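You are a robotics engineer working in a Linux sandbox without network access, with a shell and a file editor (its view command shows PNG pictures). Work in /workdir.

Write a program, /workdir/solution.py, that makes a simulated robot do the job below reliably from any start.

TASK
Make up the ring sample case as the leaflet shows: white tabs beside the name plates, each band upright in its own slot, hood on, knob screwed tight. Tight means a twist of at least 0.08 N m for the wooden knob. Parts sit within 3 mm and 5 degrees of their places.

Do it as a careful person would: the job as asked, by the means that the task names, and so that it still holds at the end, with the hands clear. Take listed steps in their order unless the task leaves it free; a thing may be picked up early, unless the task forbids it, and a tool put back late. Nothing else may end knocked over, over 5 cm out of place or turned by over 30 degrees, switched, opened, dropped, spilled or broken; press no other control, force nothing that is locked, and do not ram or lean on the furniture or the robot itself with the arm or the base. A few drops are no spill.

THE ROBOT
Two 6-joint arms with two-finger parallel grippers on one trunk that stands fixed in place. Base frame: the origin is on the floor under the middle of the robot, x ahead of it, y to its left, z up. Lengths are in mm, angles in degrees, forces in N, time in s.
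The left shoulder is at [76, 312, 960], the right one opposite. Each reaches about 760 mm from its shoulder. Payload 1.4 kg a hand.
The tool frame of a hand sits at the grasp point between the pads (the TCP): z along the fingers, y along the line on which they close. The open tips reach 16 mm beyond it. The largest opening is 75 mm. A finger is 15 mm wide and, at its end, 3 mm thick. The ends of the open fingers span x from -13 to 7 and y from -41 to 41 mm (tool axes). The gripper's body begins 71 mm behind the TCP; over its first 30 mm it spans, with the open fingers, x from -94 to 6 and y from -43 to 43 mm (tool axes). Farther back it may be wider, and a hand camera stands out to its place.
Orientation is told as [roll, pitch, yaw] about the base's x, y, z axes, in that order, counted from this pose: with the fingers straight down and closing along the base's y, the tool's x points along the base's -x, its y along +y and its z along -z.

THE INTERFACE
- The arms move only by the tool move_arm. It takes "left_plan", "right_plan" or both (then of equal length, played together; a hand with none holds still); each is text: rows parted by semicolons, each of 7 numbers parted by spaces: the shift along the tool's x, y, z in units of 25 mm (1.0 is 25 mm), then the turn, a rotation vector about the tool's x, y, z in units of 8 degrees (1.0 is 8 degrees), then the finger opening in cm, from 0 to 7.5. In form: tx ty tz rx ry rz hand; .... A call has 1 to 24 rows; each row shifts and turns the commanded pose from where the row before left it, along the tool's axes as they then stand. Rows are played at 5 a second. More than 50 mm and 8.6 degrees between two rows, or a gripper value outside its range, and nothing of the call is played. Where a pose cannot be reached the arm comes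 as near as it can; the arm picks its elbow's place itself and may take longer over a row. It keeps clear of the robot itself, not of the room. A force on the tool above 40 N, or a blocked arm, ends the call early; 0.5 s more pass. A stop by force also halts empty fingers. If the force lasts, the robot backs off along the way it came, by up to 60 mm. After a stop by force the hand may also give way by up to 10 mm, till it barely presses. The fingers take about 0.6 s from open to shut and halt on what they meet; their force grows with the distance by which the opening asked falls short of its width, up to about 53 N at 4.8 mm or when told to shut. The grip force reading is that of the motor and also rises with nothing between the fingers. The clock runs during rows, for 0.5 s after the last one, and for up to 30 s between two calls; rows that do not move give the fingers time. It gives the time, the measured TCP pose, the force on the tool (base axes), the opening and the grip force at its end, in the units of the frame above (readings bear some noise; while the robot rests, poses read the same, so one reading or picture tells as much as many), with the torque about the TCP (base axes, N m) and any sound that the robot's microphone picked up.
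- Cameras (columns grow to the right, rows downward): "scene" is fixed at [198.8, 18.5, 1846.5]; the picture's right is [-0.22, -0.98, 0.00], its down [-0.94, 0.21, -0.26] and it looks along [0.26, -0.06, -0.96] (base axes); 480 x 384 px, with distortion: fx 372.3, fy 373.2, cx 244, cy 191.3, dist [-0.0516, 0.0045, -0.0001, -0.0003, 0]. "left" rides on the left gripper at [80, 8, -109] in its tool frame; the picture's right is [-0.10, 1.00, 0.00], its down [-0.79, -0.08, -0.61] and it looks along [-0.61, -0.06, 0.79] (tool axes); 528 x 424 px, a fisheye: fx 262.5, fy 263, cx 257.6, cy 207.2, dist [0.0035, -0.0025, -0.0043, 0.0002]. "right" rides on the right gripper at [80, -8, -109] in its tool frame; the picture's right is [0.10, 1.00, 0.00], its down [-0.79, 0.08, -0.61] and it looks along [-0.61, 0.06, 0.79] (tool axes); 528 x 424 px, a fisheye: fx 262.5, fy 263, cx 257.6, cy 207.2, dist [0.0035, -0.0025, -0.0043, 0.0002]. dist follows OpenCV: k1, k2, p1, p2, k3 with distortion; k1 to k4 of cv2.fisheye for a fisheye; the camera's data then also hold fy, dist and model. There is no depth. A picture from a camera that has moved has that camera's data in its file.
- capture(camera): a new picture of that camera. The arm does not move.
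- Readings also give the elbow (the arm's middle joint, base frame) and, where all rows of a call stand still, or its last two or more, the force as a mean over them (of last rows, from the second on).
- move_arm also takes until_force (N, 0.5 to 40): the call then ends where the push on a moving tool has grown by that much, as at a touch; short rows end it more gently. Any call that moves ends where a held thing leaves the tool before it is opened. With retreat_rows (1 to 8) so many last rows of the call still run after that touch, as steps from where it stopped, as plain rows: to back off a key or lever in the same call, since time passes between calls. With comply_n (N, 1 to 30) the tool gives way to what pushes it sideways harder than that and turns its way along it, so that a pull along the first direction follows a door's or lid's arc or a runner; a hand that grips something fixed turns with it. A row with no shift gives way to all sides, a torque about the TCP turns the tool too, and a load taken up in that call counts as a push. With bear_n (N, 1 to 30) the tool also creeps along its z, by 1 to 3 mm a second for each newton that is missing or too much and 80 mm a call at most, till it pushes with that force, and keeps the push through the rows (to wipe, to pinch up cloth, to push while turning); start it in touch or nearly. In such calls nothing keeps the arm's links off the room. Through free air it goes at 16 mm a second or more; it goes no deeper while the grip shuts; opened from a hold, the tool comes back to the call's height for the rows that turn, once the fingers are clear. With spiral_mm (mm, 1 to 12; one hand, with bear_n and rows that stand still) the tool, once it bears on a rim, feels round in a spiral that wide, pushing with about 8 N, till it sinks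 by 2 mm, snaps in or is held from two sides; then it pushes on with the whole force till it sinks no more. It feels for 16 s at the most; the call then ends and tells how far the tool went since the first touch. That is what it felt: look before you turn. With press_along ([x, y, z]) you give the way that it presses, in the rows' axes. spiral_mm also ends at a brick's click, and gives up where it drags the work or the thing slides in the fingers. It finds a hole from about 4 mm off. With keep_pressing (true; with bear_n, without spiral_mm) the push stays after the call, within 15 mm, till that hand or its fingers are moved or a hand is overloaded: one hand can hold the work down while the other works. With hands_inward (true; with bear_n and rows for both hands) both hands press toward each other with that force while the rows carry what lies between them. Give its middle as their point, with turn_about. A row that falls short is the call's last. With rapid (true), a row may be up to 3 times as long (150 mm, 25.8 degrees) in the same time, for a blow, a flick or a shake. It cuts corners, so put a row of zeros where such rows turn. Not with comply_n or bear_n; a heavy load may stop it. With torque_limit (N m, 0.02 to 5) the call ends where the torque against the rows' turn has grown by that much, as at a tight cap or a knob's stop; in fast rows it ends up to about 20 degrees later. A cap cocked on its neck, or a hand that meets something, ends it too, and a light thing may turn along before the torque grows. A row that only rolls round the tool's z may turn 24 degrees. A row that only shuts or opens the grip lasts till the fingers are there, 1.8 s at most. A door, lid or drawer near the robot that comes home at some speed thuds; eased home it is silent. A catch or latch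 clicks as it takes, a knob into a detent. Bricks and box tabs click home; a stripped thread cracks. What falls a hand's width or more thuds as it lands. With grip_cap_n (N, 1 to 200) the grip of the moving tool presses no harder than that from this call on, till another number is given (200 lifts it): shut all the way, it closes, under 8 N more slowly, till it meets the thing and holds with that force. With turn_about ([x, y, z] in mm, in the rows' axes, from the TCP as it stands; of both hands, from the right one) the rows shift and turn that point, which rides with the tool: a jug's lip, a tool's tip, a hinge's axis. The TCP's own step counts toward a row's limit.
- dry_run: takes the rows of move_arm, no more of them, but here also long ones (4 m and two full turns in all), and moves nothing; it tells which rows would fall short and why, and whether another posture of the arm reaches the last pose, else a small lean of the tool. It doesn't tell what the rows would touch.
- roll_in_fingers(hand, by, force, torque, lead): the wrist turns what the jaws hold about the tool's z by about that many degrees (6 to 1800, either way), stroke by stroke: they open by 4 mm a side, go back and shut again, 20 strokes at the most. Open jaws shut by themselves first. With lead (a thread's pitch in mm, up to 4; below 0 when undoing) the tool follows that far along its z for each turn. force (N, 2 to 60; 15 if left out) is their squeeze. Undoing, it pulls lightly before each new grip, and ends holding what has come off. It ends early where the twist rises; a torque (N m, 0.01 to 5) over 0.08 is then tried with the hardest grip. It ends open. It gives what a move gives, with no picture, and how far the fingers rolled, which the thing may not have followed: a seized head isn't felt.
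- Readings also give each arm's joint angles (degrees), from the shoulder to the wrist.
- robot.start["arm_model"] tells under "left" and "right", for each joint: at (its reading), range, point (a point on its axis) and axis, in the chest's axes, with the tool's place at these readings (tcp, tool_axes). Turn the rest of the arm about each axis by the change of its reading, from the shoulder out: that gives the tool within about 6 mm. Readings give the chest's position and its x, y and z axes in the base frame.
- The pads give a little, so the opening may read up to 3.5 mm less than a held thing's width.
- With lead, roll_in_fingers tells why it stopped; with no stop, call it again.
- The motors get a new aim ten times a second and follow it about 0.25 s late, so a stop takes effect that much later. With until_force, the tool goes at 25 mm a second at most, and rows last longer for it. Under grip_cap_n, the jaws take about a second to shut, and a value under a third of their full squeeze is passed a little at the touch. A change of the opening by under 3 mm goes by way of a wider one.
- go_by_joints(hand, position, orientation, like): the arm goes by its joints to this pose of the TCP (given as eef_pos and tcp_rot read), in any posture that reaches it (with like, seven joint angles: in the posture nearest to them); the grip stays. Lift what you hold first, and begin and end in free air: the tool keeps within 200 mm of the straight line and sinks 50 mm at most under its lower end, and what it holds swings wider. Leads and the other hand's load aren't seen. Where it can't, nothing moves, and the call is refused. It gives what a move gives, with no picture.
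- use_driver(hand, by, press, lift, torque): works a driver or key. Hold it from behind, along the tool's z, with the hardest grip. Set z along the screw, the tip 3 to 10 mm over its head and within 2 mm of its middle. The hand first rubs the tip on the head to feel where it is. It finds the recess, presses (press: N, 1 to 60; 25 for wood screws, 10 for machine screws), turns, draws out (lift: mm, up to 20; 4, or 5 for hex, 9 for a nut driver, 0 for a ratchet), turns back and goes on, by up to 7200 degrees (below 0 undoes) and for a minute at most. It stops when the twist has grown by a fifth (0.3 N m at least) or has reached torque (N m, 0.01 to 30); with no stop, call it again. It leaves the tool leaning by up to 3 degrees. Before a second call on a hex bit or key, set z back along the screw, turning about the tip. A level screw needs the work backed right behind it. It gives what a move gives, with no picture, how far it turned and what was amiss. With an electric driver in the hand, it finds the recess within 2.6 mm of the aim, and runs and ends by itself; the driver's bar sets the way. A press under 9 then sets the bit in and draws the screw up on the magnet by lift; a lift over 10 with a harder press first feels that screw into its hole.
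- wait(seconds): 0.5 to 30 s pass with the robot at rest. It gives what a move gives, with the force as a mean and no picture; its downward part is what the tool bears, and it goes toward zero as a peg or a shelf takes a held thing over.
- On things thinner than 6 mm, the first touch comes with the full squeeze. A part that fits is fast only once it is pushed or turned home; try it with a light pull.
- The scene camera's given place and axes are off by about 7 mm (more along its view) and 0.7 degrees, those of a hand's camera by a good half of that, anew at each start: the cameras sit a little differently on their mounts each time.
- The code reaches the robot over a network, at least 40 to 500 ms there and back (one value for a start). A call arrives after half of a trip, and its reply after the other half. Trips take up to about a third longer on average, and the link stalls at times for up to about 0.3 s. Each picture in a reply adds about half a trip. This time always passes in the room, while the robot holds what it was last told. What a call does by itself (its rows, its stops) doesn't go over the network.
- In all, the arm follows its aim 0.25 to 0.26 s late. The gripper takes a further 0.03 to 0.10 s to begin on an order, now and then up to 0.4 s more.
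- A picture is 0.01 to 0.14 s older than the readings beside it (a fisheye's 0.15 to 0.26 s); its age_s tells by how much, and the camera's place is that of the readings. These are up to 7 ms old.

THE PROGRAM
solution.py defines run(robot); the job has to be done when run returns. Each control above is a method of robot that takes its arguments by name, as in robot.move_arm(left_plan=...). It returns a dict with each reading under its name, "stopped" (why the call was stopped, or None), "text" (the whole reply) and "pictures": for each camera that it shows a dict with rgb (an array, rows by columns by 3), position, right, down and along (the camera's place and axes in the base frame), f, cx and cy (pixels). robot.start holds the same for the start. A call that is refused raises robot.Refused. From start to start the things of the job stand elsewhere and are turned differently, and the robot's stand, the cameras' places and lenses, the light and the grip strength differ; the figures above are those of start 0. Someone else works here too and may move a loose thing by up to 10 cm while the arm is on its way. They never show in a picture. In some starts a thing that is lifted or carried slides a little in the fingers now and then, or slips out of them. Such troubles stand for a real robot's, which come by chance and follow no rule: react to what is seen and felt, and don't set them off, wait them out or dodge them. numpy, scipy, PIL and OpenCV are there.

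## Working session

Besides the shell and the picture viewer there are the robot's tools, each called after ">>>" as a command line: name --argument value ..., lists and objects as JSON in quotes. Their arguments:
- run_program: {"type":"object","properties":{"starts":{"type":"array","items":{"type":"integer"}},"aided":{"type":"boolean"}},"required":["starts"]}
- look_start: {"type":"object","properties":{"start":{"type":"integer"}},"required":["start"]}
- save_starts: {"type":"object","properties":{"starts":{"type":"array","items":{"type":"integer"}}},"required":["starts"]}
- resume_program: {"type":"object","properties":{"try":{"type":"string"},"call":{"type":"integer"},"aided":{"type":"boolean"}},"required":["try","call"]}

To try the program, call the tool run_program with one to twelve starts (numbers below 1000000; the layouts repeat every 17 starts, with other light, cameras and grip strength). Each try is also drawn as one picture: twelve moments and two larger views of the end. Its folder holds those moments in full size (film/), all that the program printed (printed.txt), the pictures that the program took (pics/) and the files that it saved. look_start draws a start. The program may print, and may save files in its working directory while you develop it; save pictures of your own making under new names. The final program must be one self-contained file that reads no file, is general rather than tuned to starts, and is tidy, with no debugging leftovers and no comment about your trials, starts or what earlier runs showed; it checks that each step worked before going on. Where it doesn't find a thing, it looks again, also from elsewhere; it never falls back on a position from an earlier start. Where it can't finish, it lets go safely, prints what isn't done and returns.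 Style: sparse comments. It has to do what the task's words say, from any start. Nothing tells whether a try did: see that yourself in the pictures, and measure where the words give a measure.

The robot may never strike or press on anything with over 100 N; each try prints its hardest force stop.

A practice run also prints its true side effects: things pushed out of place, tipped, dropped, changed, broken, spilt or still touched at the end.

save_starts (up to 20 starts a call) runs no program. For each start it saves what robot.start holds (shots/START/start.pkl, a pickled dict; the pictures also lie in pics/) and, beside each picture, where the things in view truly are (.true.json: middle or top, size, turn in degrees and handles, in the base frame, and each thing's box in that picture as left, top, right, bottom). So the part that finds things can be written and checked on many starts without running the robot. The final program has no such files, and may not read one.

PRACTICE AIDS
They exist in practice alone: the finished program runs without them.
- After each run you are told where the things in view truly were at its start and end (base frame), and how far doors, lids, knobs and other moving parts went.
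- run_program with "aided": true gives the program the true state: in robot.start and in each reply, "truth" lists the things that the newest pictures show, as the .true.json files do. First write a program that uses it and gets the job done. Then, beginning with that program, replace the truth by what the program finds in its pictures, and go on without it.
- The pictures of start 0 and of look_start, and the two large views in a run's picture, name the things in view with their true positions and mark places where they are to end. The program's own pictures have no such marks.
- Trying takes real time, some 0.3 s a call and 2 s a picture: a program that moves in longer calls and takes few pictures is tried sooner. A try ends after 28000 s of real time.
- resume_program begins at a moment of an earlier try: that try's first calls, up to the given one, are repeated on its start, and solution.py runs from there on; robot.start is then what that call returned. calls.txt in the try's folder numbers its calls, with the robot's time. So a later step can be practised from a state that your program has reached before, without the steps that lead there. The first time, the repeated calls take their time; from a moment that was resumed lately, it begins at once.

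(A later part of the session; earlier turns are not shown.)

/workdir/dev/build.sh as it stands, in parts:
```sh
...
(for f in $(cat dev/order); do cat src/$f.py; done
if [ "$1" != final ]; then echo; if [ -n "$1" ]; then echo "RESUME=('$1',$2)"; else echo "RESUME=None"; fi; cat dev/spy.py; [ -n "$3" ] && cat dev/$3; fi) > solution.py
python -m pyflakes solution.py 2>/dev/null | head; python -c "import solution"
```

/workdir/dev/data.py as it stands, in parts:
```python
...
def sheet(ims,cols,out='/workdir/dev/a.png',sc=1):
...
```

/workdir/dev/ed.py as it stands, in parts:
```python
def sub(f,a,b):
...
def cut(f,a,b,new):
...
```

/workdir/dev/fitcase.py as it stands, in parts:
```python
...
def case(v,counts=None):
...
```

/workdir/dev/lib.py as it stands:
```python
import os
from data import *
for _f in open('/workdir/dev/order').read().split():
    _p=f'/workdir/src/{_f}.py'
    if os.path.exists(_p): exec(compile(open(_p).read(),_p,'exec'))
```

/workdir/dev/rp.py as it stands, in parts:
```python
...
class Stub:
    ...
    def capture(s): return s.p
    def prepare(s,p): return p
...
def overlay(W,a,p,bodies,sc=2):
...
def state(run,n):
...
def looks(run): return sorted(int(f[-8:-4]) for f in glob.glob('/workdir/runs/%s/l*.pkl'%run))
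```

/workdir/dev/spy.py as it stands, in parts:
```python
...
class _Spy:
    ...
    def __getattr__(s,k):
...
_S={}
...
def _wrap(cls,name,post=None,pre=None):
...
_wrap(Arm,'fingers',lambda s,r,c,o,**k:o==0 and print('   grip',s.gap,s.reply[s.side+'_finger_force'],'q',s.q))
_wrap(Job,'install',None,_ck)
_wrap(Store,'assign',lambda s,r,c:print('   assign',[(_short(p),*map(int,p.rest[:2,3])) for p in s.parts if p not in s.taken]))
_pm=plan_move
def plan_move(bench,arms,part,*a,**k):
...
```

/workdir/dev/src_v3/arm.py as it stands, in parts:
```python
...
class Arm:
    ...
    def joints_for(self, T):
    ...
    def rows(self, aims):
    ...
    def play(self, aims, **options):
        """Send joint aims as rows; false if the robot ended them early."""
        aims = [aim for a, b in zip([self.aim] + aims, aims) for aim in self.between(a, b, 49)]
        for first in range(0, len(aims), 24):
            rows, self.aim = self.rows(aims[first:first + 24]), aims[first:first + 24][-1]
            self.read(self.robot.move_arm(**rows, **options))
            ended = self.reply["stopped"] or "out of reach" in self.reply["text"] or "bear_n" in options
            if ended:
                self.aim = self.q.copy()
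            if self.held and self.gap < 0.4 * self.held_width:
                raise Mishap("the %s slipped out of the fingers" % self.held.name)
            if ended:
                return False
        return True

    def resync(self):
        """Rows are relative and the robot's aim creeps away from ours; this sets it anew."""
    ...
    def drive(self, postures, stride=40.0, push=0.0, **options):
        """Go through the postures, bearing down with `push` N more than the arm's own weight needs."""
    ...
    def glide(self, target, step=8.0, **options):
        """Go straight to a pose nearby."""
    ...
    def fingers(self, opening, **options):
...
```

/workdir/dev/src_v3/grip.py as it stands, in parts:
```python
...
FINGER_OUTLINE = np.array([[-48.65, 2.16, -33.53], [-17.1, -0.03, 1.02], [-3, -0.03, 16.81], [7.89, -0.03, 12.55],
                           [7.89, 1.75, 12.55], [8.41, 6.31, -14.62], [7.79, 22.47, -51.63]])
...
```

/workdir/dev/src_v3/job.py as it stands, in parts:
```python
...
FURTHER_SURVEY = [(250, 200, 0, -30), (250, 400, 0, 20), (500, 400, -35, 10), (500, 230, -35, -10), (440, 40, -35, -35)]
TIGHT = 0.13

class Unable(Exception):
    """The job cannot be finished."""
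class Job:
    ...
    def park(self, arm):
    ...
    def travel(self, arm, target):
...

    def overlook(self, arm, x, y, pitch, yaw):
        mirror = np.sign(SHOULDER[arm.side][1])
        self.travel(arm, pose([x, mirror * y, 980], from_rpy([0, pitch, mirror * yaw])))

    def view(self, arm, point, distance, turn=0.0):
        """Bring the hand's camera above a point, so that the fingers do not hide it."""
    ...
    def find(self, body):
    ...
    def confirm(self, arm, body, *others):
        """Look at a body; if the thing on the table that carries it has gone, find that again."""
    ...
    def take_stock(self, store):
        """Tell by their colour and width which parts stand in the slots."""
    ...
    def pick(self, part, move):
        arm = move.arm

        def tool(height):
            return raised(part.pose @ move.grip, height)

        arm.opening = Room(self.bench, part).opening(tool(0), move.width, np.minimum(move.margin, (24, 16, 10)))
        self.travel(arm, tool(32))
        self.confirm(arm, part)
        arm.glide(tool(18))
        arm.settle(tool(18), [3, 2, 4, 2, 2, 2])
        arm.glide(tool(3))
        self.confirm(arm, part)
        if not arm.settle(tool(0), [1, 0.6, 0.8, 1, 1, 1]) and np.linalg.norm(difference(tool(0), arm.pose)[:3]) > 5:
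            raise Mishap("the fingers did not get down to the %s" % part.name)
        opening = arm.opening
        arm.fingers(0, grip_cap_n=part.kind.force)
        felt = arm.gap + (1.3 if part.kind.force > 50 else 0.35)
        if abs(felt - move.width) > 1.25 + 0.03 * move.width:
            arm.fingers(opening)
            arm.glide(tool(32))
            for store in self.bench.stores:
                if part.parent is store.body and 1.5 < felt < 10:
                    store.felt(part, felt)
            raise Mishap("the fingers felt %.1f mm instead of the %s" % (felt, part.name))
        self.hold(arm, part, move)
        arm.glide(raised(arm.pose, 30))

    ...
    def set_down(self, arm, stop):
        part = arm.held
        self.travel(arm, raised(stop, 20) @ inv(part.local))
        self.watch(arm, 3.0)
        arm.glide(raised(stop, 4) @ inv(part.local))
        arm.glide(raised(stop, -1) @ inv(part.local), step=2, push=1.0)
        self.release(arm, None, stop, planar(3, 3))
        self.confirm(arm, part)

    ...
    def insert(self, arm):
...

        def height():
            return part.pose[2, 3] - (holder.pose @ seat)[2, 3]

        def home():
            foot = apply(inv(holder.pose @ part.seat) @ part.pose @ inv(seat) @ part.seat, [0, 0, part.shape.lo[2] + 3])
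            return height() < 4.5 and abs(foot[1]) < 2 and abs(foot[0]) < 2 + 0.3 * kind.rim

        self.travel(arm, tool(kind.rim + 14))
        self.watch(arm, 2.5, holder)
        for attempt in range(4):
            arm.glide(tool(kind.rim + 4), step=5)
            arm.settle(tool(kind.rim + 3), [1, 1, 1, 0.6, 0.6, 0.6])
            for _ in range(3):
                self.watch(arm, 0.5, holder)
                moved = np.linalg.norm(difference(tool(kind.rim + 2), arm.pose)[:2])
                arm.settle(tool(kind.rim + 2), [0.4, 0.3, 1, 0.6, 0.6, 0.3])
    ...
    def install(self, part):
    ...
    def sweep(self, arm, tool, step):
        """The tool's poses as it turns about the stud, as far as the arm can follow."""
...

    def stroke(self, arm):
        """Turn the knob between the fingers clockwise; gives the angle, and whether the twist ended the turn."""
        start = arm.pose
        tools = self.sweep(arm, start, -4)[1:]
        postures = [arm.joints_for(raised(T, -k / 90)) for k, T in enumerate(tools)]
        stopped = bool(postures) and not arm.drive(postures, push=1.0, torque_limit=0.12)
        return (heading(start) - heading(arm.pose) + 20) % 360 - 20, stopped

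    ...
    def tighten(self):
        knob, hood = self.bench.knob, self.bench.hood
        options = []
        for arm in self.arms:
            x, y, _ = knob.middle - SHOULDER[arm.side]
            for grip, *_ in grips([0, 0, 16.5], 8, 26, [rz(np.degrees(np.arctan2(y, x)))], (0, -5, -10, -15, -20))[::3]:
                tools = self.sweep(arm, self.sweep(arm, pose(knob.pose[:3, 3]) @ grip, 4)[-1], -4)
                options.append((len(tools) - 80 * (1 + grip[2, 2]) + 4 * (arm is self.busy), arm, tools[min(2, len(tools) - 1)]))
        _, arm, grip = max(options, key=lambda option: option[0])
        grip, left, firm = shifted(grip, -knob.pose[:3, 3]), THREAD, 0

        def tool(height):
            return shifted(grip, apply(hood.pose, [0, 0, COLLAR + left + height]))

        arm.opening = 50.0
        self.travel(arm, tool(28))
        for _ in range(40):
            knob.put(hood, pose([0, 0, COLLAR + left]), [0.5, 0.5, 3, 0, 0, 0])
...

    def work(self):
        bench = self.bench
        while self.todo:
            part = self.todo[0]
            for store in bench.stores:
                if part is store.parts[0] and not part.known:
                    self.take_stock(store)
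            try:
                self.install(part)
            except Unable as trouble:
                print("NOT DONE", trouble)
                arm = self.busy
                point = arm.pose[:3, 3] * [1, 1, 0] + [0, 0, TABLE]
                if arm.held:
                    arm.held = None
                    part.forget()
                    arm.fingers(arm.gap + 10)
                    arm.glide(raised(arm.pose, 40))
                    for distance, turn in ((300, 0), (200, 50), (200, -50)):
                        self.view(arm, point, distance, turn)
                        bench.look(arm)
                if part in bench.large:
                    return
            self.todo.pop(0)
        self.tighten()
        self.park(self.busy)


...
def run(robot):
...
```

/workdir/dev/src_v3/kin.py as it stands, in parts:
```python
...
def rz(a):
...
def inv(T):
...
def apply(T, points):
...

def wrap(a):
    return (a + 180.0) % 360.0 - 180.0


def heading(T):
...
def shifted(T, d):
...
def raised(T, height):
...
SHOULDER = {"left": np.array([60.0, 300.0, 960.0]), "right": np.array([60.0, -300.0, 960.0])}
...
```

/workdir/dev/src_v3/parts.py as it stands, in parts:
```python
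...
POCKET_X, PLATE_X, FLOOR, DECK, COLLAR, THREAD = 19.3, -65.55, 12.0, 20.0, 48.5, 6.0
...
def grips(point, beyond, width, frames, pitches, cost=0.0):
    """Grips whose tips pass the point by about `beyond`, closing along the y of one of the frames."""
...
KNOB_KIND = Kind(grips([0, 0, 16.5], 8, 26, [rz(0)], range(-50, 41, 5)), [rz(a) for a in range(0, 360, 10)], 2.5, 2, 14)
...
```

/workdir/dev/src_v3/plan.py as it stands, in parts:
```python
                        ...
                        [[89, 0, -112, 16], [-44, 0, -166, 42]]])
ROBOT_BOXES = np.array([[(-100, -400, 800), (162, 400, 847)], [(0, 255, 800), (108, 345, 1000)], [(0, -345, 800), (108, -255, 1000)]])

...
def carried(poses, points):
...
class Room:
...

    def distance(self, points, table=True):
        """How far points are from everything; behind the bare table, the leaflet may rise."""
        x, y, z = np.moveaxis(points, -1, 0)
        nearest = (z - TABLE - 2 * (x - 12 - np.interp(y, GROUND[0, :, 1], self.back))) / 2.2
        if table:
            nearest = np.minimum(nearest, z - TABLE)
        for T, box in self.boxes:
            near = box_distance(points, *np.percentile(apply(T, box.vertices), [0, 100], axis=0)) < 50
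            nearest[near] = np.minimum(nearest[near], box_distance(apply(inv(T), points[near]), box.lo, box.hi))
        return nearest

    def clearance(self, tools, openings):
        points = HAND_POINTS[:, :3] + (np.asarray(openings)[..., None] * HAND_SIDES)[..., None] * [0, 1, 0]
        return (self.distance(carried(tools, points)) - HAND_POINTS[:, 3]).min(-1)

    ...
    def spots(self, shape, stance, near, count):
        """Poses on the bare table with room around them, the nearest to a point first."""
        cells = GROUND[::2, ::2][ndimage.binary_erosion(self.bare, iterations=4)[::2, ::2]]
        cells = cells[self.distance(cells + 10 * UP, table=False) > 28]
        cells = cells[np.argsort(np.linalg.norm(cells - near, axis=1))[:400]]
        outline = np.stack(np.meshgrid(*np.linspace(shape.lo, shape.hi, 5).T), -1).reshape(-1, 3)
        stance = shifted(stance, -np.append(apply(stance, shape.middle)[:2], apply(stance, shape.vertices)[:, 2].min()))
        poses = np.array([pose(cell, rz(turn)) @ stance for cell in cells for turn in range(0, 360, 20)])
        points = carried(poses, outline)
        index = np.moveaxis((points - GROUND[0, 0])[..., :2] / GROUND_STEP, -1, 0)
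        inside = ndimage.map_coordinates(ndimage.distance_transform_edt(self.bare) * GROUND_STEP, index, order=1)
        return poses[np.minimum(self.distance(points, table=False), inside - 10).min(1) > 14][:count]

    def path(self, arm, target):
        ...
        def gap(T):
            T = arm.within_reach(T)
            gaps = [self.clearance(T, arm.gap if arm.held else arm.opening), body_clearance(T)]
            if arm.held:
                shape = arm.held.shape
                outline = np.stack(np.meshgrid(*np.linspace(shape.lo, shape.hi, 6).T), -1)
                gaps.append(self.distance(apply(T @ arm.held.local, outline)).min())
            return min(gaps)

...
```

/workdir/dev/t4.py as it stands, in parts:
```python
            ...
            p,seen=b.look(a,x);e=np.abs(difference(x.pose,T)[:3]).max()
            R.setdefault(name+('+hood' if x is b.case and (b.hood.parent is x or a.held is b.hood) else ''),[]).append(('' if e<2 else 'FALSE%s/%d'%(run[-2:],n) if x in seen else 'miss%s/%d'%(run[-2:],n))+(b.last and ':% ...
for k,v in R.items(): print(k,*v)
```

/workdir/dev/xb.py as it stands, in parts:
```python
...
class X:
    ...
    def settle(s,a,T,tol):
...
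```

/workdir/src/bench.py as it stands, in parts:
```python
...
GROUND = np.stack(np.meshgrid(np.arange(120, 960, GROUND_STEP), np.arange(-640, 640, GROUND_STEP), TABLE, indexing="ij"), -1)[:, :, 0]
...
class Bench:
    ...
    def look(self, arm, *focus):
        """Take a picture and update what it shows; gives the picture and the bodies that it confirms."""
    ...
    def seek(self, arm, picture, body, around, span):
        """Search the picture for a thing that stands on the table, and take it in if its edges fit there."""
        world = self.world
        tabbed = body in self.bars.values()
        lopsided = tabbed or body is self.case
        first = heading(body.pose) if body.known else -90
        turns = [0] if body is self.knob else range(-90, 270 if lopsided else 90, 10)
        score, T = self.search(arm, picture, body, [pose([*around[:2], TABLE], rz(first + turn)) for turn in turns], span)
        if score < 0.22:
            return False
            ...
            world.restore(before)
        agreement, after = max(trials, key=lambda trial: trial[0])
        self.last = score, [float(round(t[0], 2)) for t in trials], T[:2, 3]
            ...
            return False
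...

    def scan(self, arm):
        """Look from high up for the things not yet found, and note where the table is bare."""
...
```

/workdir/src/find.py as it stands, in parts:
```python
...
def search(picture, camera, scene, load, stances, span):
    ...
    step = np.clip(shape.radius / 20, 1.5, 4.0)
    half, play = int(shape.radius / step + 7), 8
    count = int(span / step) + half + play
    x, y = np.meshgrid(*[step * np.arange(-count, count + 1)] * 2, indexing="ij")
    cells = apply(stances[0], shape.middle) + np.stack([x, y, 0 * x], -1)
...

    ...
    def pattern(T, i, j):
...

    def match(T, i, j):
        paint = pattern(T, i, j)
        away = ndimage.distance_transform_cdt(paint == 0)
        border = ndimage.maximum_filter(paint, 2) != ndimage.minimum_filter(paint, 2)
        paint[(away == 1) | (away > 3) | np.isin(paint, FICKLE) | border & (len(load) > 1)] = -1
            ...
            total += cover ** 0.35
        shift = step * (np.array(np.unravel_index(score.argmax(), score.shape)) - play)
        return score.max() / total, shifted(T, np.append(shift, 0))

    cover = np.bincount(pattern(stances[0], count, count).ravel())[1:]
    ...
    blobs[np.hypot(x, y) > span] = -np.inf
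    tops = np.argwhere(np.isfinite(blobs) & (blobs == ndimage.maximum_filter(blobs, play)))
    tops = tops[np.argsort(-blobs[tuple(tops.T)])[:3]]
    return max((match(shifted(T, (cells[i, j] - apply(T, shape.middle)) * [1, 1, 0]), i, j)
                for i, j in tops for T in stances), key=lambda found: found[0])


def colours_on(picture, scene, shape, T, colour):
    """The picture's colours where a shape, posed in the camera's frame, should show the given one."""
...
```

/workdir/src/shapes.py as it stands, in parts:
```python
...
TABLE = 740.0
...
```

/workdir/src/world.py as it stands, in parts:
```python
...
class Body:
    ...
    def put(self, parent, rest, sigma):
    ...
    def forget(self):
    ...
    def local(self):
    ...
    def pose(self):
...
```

```bash
cd /workdir/dev && python - <<'E'
from ed import *
sub('src/find.py','''    half, play = int(shape.radius / step + 7), 8
    count = int(span / step) + half + play
''','''    half, play = int(shape.radius / step + 7), int(4 + shape.radius / 7)
    count = int(span / step) + half + 2 * play
''')
sub('src/find.py','''    def match(T, i, j):
        paint = pattern(T, i, j)
''','''    def match(T, i, j):
        T = shifted(T, (cells[i, j] - apply(T, shape.middle)) * [1, 1, 0])
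        paint = pattern(T, i, j)
''')
sub('src/find.py','''        shift = step * (np.array(np.unravel_index(score.argmax(), score.shape)) - play)
        return score.max() / total, shifted(T, np.append(shift, 0))
''','''        di, dj = np.array(np.unravel_index(score.argmax(), score.shape)) - play
        return score.max() / total, shifted(T, [step * di, step * dj, 0]), i + di, j + dj
''')
cut('src/find.py','''    return max((match(shifted''','def colours_on','''    found = sorted((match(T, i, j) for i, j in tops for T in stances), key=first)[-3:]
    return max((match(*place) for _, *place in found), key=first)[:2]


''')
sub('src/find.py','ndimage.maximum_filter(blobs, play)','ndimage.maximum_filter(blobs, 8)')
sub('src/kin.py','''def wrap(a):''','''def first(items):
    return items[0]


def wrap(a):''')
sub('src/bench.py','first = heading','facing = heading');sub('src/bench.py','rz(first + turn)','rz(facing + turn)')
sub('src/bench.py','key=lambda trial: trial[0]','key=first')
sub('src/plan.py',''',
                        key=lambda option: option[0])''',', key=first)')
sub('src/job.py','key=lambda option: option[0]','key=first')
sub('src/arm.py','''        for first in range(0, len(aims), 24):
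            rows, self.aim = self.rows(aims[first:first + 24]), aims[first:first + 24][-1]''','''        for k in range(0, len(aims), 24):
            rows, self.aim = self.rows(aims[k:k + 24]), aims[k:k + 24][-1]''')
sub('dev/t4.py',"'FALSE%s/%d'%(run[-2:],n)","'FALSE%s/%d(%.0f)'%(run[-2:],n,e)")
sub('dev/t4.py',"'miss%s/%d'%(run[-2:],n)","'miss%s/%d(h%d)'%(run[-2:],n,hi)")
E
(OMP_NUM_THREADS=1 python t4.py 0 020_start54 020_start51 020_start57 > /tmp/a.txt 2>&1 &  OMP_NUM_THREADS=1 python t4.py 1 020_start60 020_start58 020_start59 > /tmp/b.txt 2>&1; wait); cat /tmp/a.txt /tmp/b.txt | sed 's/0\././g'
```

```text
base miss54/67(h129) miss54/103(h119) :.33/.84 :.30/.84 :.23/.83 :.26/.80 :.38/.65 :.27/.62 :.36/.74 :.57/.60 :.39/.67 FALSE51/662(2):.44/.62 miss57/55(h161) miss57/87(h152) miss57/115(h176) :.41/.64 :.40/.51 :.36/.57 :.30/.51 miss57/281(h176):.28/.48 miss57/294(h156):.23/.46 :.26/.55 :.33/.56
strip :.52/.54 miss54/225(h141) :.49/.65 :.56/.78 :.55/.77
lost 0 1:.32 0 1:.33 0 1:.36 1:.25
green bar miss51/104(h68)
rack :.47/.53 :.49/.53
base+hood :.30/.66 :.29/.56 miss51/915(h184):.24/.50 :.29/.57 :.30/.54 miss51/1310(h191):.24/.54 miss51/1379(h178) miss57/557(h198) :.40/.50 :.40/.54 :.42/.54
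blue bar :.46/.70
hood :.60/.74
hood FALSE60/18(39)
base :.53/.78 :.26/.76 :.46/.74 :.37/.73 :.40/.61 miss60/312(h182) miss60/340(h187) :.23/.57 :.57/.51 FALSE58/78(44) miss58/80(h158) :.24/.79 :.40/.80 miss58/167(h146) :.42/.82 :.40/.75 :.46/.74 :.44/.71 :.37/.76 :.33/.58 miss58/334(h155) :.31/.70 :.39/.57 :.47/.65 :.40/.66 :.43/.60 :.65/.80 :.39/.86 :.37/.81 :.46/.82 :.43/.80 :.53/.82 :.46/.66 :.40/.67 :.58/.72 :.38/.61 miss59/473(h160):.24/.54
strip :.59/.68 :.41/.78 :.54/.62
rack miss60/421(h107) miss60/425(h81) miss60/453(h121):.34/.42 :.47/.46 :.41/.72 :.42/.66 miss58/310(h175) :.33/.73 :.56/.73 :.53/.62
knob miss60/425(h81) :.52/.88 :.29/.61
lost 1:.31 0 0:.23 1:.51
red bar miss58/57(h347)
blue bar :.55/.76
base+hood miss58/619(h225) :.34/.49 :.36/.66 :.46/.62 :.45/.64
```

```bash
cd /workdir/dev && cat > t6.py <<'E'
from rp import *
from data import sheet
ims=[]
for run,n in [('020_start58',78),('020_start58',57),('020_start57',557),('020_start58',619)]:
    b,a=state(run,n);p,seen=b.look(a,b.case);ims.append(overlay(b.world,a,p,seen,1))
for run in ('020_start54','020_start60'):
  out=[]
  for n in looks(run):
    b,a=state(run,n)
    if not b.case.known and len(b.case.load)>1:
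        p=a.prepare(a.capture());b.last=None
        r=b.seek(a,p,b.case,a.pose[:3,3]+[80,0,0],380);out.append('%d:%d(%d,%d)%s'%(n,r,*a.pose[:2,3],b.last and '%.2f/%.2f'%(b.last[0],max(b.last[1])) or ''))
  print(*out)
sheet(ims,4,sc=.7)
E
OMP_NUM_THREADS=1 python t6.py
```

```text
244:0(291,-81) 248:1(289,81)0.32/0.74 251:0(247,198) 255:0(251,-197) 258:1(251,-400)0.33/0.61 262:0(250,400) 265:0(499,402) 269:0(499,-396) 272:1(498,-224)0.36/0.77 276:0(500,230) 279:1(438,38)0.31/0.74 283:1(439,-40)0.25/0.76 286:1(310,-329)0.31/0.68 290:0(310,329) 293:1(311,230)0.25/0.66 297:1(307,-229)0.31/0.72 302:0(282,-233) 305:0(314,-213) 308:0(322,-237)
550:1(289,78)0.31/0.61 554:1(292,-78)0.45/0.50 557:0(248,-200) 561:0(248,199) 564:0(251,398)0.23/0.49 568:1(249,-401)0.45/0.52 571:0(499,-401) 575:0(501,399) 578:0(499,229) 582:0(500,-230)0.30/0.44 585:1(437,-35)0.33/0.51 589:0(437,37)0.31/0.44 592:0(311,330)0.26/0.45 596:1(311,-330)0.51/0.53 599:1(308,-229)0.51/0.51 603:1(309,228)0.33/0.49 608:0(288,235) 611:0(321,237) 614:0(316,213)
```

View /workdir/dev/a.png

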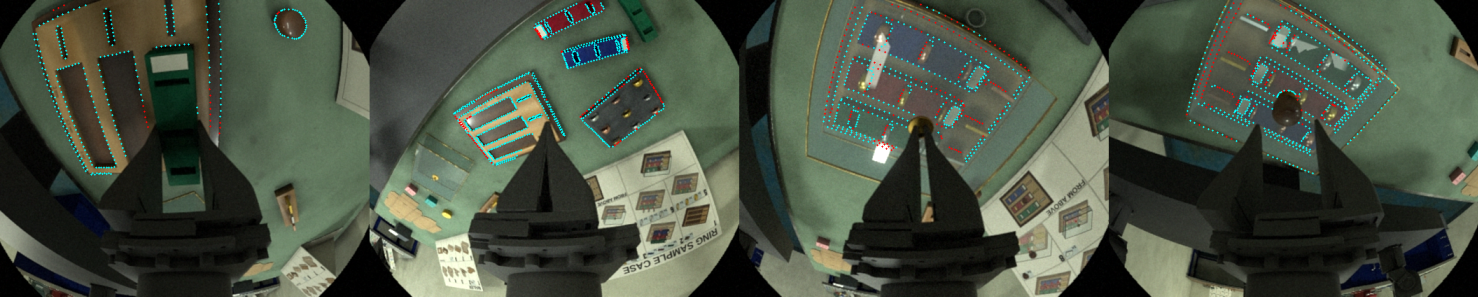

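```bash
cd /workdir/dev && python - <<'E'
from ed import *
sub('src/plan.py','''    def distance(self, points, table=True):''','''    def distance(self, points, floor=TABLE):''')
sub('src/plan.py','''        nearest = (z - TABLE - 2 * (x - 12 - np.interp(y, GROUND[0, :, 1], self.back))) / 2.2
        if table:
            nearest = np.minimum(nearest, z - TABLE)
''','''        nearest = np.minimum(z - floor, (z - TABLE - 2 * (x - 12 - np.interp(y, GROUND[0, :, 1], self.back))) / 2.2)
''')
sub('src/plan.py','table=False','floor=0')
sub('src/plan.py','''    def clearance(self, tools, openings):''','''    def clearance(self, tools, openings, floor=TABLE):''')
sub('src/plan.py','''(self.distance(carried(tools, points)) -''','''(self.distance(carried(tools, points), floor) -''')
sub('src/plan.py','''arm.gap if arm.held else arm.opening), body''','''arm.gap if arm.held else arm.opening, SKYLINE), body''')
sub('src/plan.py','''arm.held.local, outline)).min())''','''arm.held.local, outline), SKYLINE).min())''')
sub('src/plan.py','''ROBOT_BOXES =''','''SKYLINE = TABLE + 38
ROBOT_BOXES =''')
sub('src/job.py','''    def overlook(self''','''    def approach(self, arm, tool):
        """Travel to above a pose, high enough to clear a thing that someone may have moved there."""
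        lowest = apply(tool @ arm.held.local, arm.held.shape.vertices) if arm.held else apply(tool, FINGER_OUTLINE)
        self.travel(arm, raised(tool, max(SKYLINE + 16 - lowest[:, 2].min(), 22)))

    def overlook(self''')
sub('src/job.py','''        self.travel(arm, tool(32))
        self.confirm(arm, part)
''','''        self.approach(arm, tool(10))
        self.confirm(arm, part)
''')
sub('src/job.py','self.travel(arm, raised(stop, 20) @ inv(part.local))','self.approach(arm, stop @ inv(part.local))')
sub('src/job.py','self.travel(arm, tool(kind.rim + 14))','self.approach(arm, tool(0))')
cut('src/job.py','    def stroke(self','    def work(self','''    def stroke(self, arm, angle=360):
        """Turn the knob between the fingers clockwise; gives the angle by which the hand turned."""
        start = arm.pose
        tools = self.sweep(arm, start, -4)[:1 + angle // 4]
        arm.drive([arm.joints_for(raised(T, -k / 90)) for k, T in enumerate(tools)], push=1.0)
        return (heading(start) - heading(arm.pose) + 20) % 360 - 20

    def twist_felt(self, arm):
        return np.mean([self.robot.wait(seconds=0.5)[arm.side + "_moment"][2] for _ in range(4)])

    def knob_grip(self):
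        """The hand and its pose about the knob's foot from which it can turn the farthest."""
        foot, options = apply(self.bench.hood.pose, [0, 0, COLLAR]), []
        for arm in self.arms:
            x, y, _ = foot - SHOULDER[arm.side]
            for grip, *_ in grips([0, 0, 16.5], 8, 26, [rz(np.degrees(np.arctan2(y, x)))], (0, -5, -10, -15, -20))[::3]:
                tools = self.sweep(arm, self.sweep(arm, shifted(grip, foot), 4)[-1], -4)
                options.append((len(tools) - 80 * (1 + grip[2, 2]) + 4 * (arm is self.busy), arm, tools[min(2, len(tools) - 1)]))
        _, arm, grip = max(options, key=first)
        return arm, shifted(grip, -foot)

    def tighten(self):
        """Run the knob down with a light grip, then turn it with a firmer one till the fingers slip on it."""
        knob, hood = self.bench.knob, self.bench.hood
        arm, grip = self.knob_grip()
        left, forces, proofs = knob.local[2, 3] - COLLAR, [24, 24, 24, 32, 32, 45, 45], 0

        def tool(height):
            return shifted(grip, apply(hood.pose, [0, 0, COLLAR + max(left, 0) + height]))

        arm.opening = 50.0
        self.approach(arm, tool(8))
        for _ in range(45):
            knob.put(hood, pose([0, 0, COLLAR + max(left, 0)]), [0.5, 0.5, 3, 0, 0, 0])
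            if knob in self.confirm(arm, knob)[1]:
                left += 0.3 * (knob.local[2, 3] - COLLAR - max(left, 0))
            if proofs == 2 or not forces:
                break
            arm.glide(tool(0))
            arm.settle(tool(0), [0.5, 0.5, 1, 0.7, 0.7, 2])
            arm.fingers(0, grip_cap_n=forces.pop(0) if left < -0.5 else KNOB_KIND.force)
            if arm.gap < 22:
                raise Unable("the knob is not on the stud")
            angle = self.stroke(arm, 28 if left < -0.5 else 360)
            if left >= -0.5:
                left -= angle / 360
            elif self.twist_felt(arm) > TIGHT:
                proofs += 1
            else:
                left, proofs = 0.0, 0
            arm.fingers(50.0)
            arm.drive([arm.joints_for(T) for T in self.sweep(arm, tool(4), -8)[int(max(angle, 0) / 8)::-1]])
            arm.resync()
        arm.glide(raised(arm.pose, 40))
        if proofs < 2:
            raise Unable("the knob is not tight")

''')
sub('src/job.py','TIGHT = 0.13','TIGHT = 0.18')
sub('dev/spy.py','''_wrap(Job,'install',None,_ck)''','''_wrap(Job,'install',None,_ck)
_wrap(Job,'stroke',lambda s,r,c,arm,*a:print('   stroke %.0f'%r,arm.reply[arm.side+'_moment']))
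_wrap(Job,'twist_felt',lambda s,r,c,arm:print('   felt %.3f'%r))''')
E
cat > x_drop.py <<'E'

# ---- practice harness: opens the fingers mid-carry
_D={'due':None,'rng':None,'count':{}}
def _chance(part):
    return DROP.get(part.name.split()[-1],0)*(_D['count'].get(part.name,0)<1)
def _hold(s,r,c,arm,part,*a):
    if _D['rng'] is None: _D['rng']=np.random.default_rng(int(abs(sum(s.robot.start['left_eef_pos']))*1000)+_S['r'].n)
    _D['due']=int(_D['rng'].integers(7,42)) if _D['rng'].random()<_chance(part) else None;_D['arm']=arm
_wrap(Job,'hold',_hold)
def _move_arm(s,**kw):
    f=_Spy.__getattr__(s,'move_arm');arm=_D.get('arm');key=arm and arm.side+'_plan'
    if _D['due'] is None or key not in kw or not arm.held: return f(**kw)
    rows=[r.split() for r in kw[key].split(';')];k=_D['due']
    if k>=len(rows): _D['due']-=len(rows);return f(**kw)
    _D['due']=None;_D['count'][arm.held.name]=1
    rows=(rows+[['0']*7]*3)[:k+3]
    for r in rows[k:]: r[6]='%.2f'%((arm.gap+9)/10)
    f(**{key:';'.join(' '.join(r) for r in rows)})
    print('  INJECTED DROP of',arm.held.name)
    o=f(**{key:'0 0 0 0 0 0 0;0 0 0 0 0 0 0'});o['stopped']='the held thing left the tool';return o
_Spy.move_arm=_move_arm
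E
cat > x_data.py <<'E'
DROP=dict(band=.5,plate=.67,hood=1,knob=1,bar=.15)
def _work(self):
    bench=self.bench;log=[]
    def truth(arm): return _S['truth']
    for part in self.todo:
        for store in bench.stores:
            if part is store.parts[0] and not part.known: self.take_stock(store)
        for again in range(2):
            try:
                self.install(part);break
            except Unable as trouble:
                print('NOT DONE',trouble);arm=self.busy
                if not arm.held: break
                last=part.pose;arm.held=None;part.forget();arm.fingers(arm.gap+10);arm.glide(raised(arm.pose,40))
                point=last[:3,3]*[1,1,0]+[0,0,TABLE+10];ns=[];ts=[]
                for d,turn in ((280,0),(185,70),(185,-70),(185,0)):
                    try: self.view(arm,point,d,turn)
                    except Mishap: pass
                    bench.look(arm);ns.append(_S['r'].n);ts.append(_S['truth'])
                    t=[x for x in _S['truth'] if x['name'].replace(' name','').replace(' velvet','').endswith(part.name)]
                    if t and len(ns)==1: point=np.array(t[0]['centre'],float);print('  TRUTH',t[0],'from',last[:3,3])
                log.append(dict(name=part.name,last=last,ns=ns,truth=ts));pickle.dump(log,open('drops.pkl','wb'))
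                if part not in bench.large: break
                try:
                    self.view(arm,point,280);bench.scan(arm);self.find(part)
                except (Unable,Mishap) as e: print('NOT FOUND',e);break
        if part in bench.large and part.parent is not part.holder: return
    self.tighten();self.park(self.busy)
Job.work=_work
def _capture(s,**kw):
    o=_Spy.__getattr__(s,'capture')(**kw);t=o.get('truth');_S['truth']=t['things'] if isinstance(t,dict) and 'things' in t else t;return o
_Spy.capture=_capture
E
cat x_drop.py x_data.py > x_all.py; grep -n "truth" exp_base.py e2.py e3.py x_probe.py xb.py | head -5; cd ..; sh dev/build.sh "" "" x_all.py
```

```text
exp_base.py:40:        LOG.append(dict(kind='pic',tag=tag,h=s.h,cam=cam or s.h,T=s.T,q=s.q,qc=inverse(s.h,s.C),gap=s.o[s.h+'_finger_gap'],pic=o['pictures'][cam or s.h],truth=o.get('truth')))
e3.py:7:    TR={t['name']:t for t in robot.start['truth']}
xb.py:14:    def __init__(s,r): s.r=r;s.start=r.start;s.n=0;s.truth={t['name']:t for t in r.start.get('truth') or []};s.Refused=r.Refused
xb.py:18:            s.truth.update({t['name']:t for t in o.get('truth') or []})
xb.py:27:        LAY=json.loads(LAYOUTS);c=s.r.truth['wooden case base']['centre']
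```

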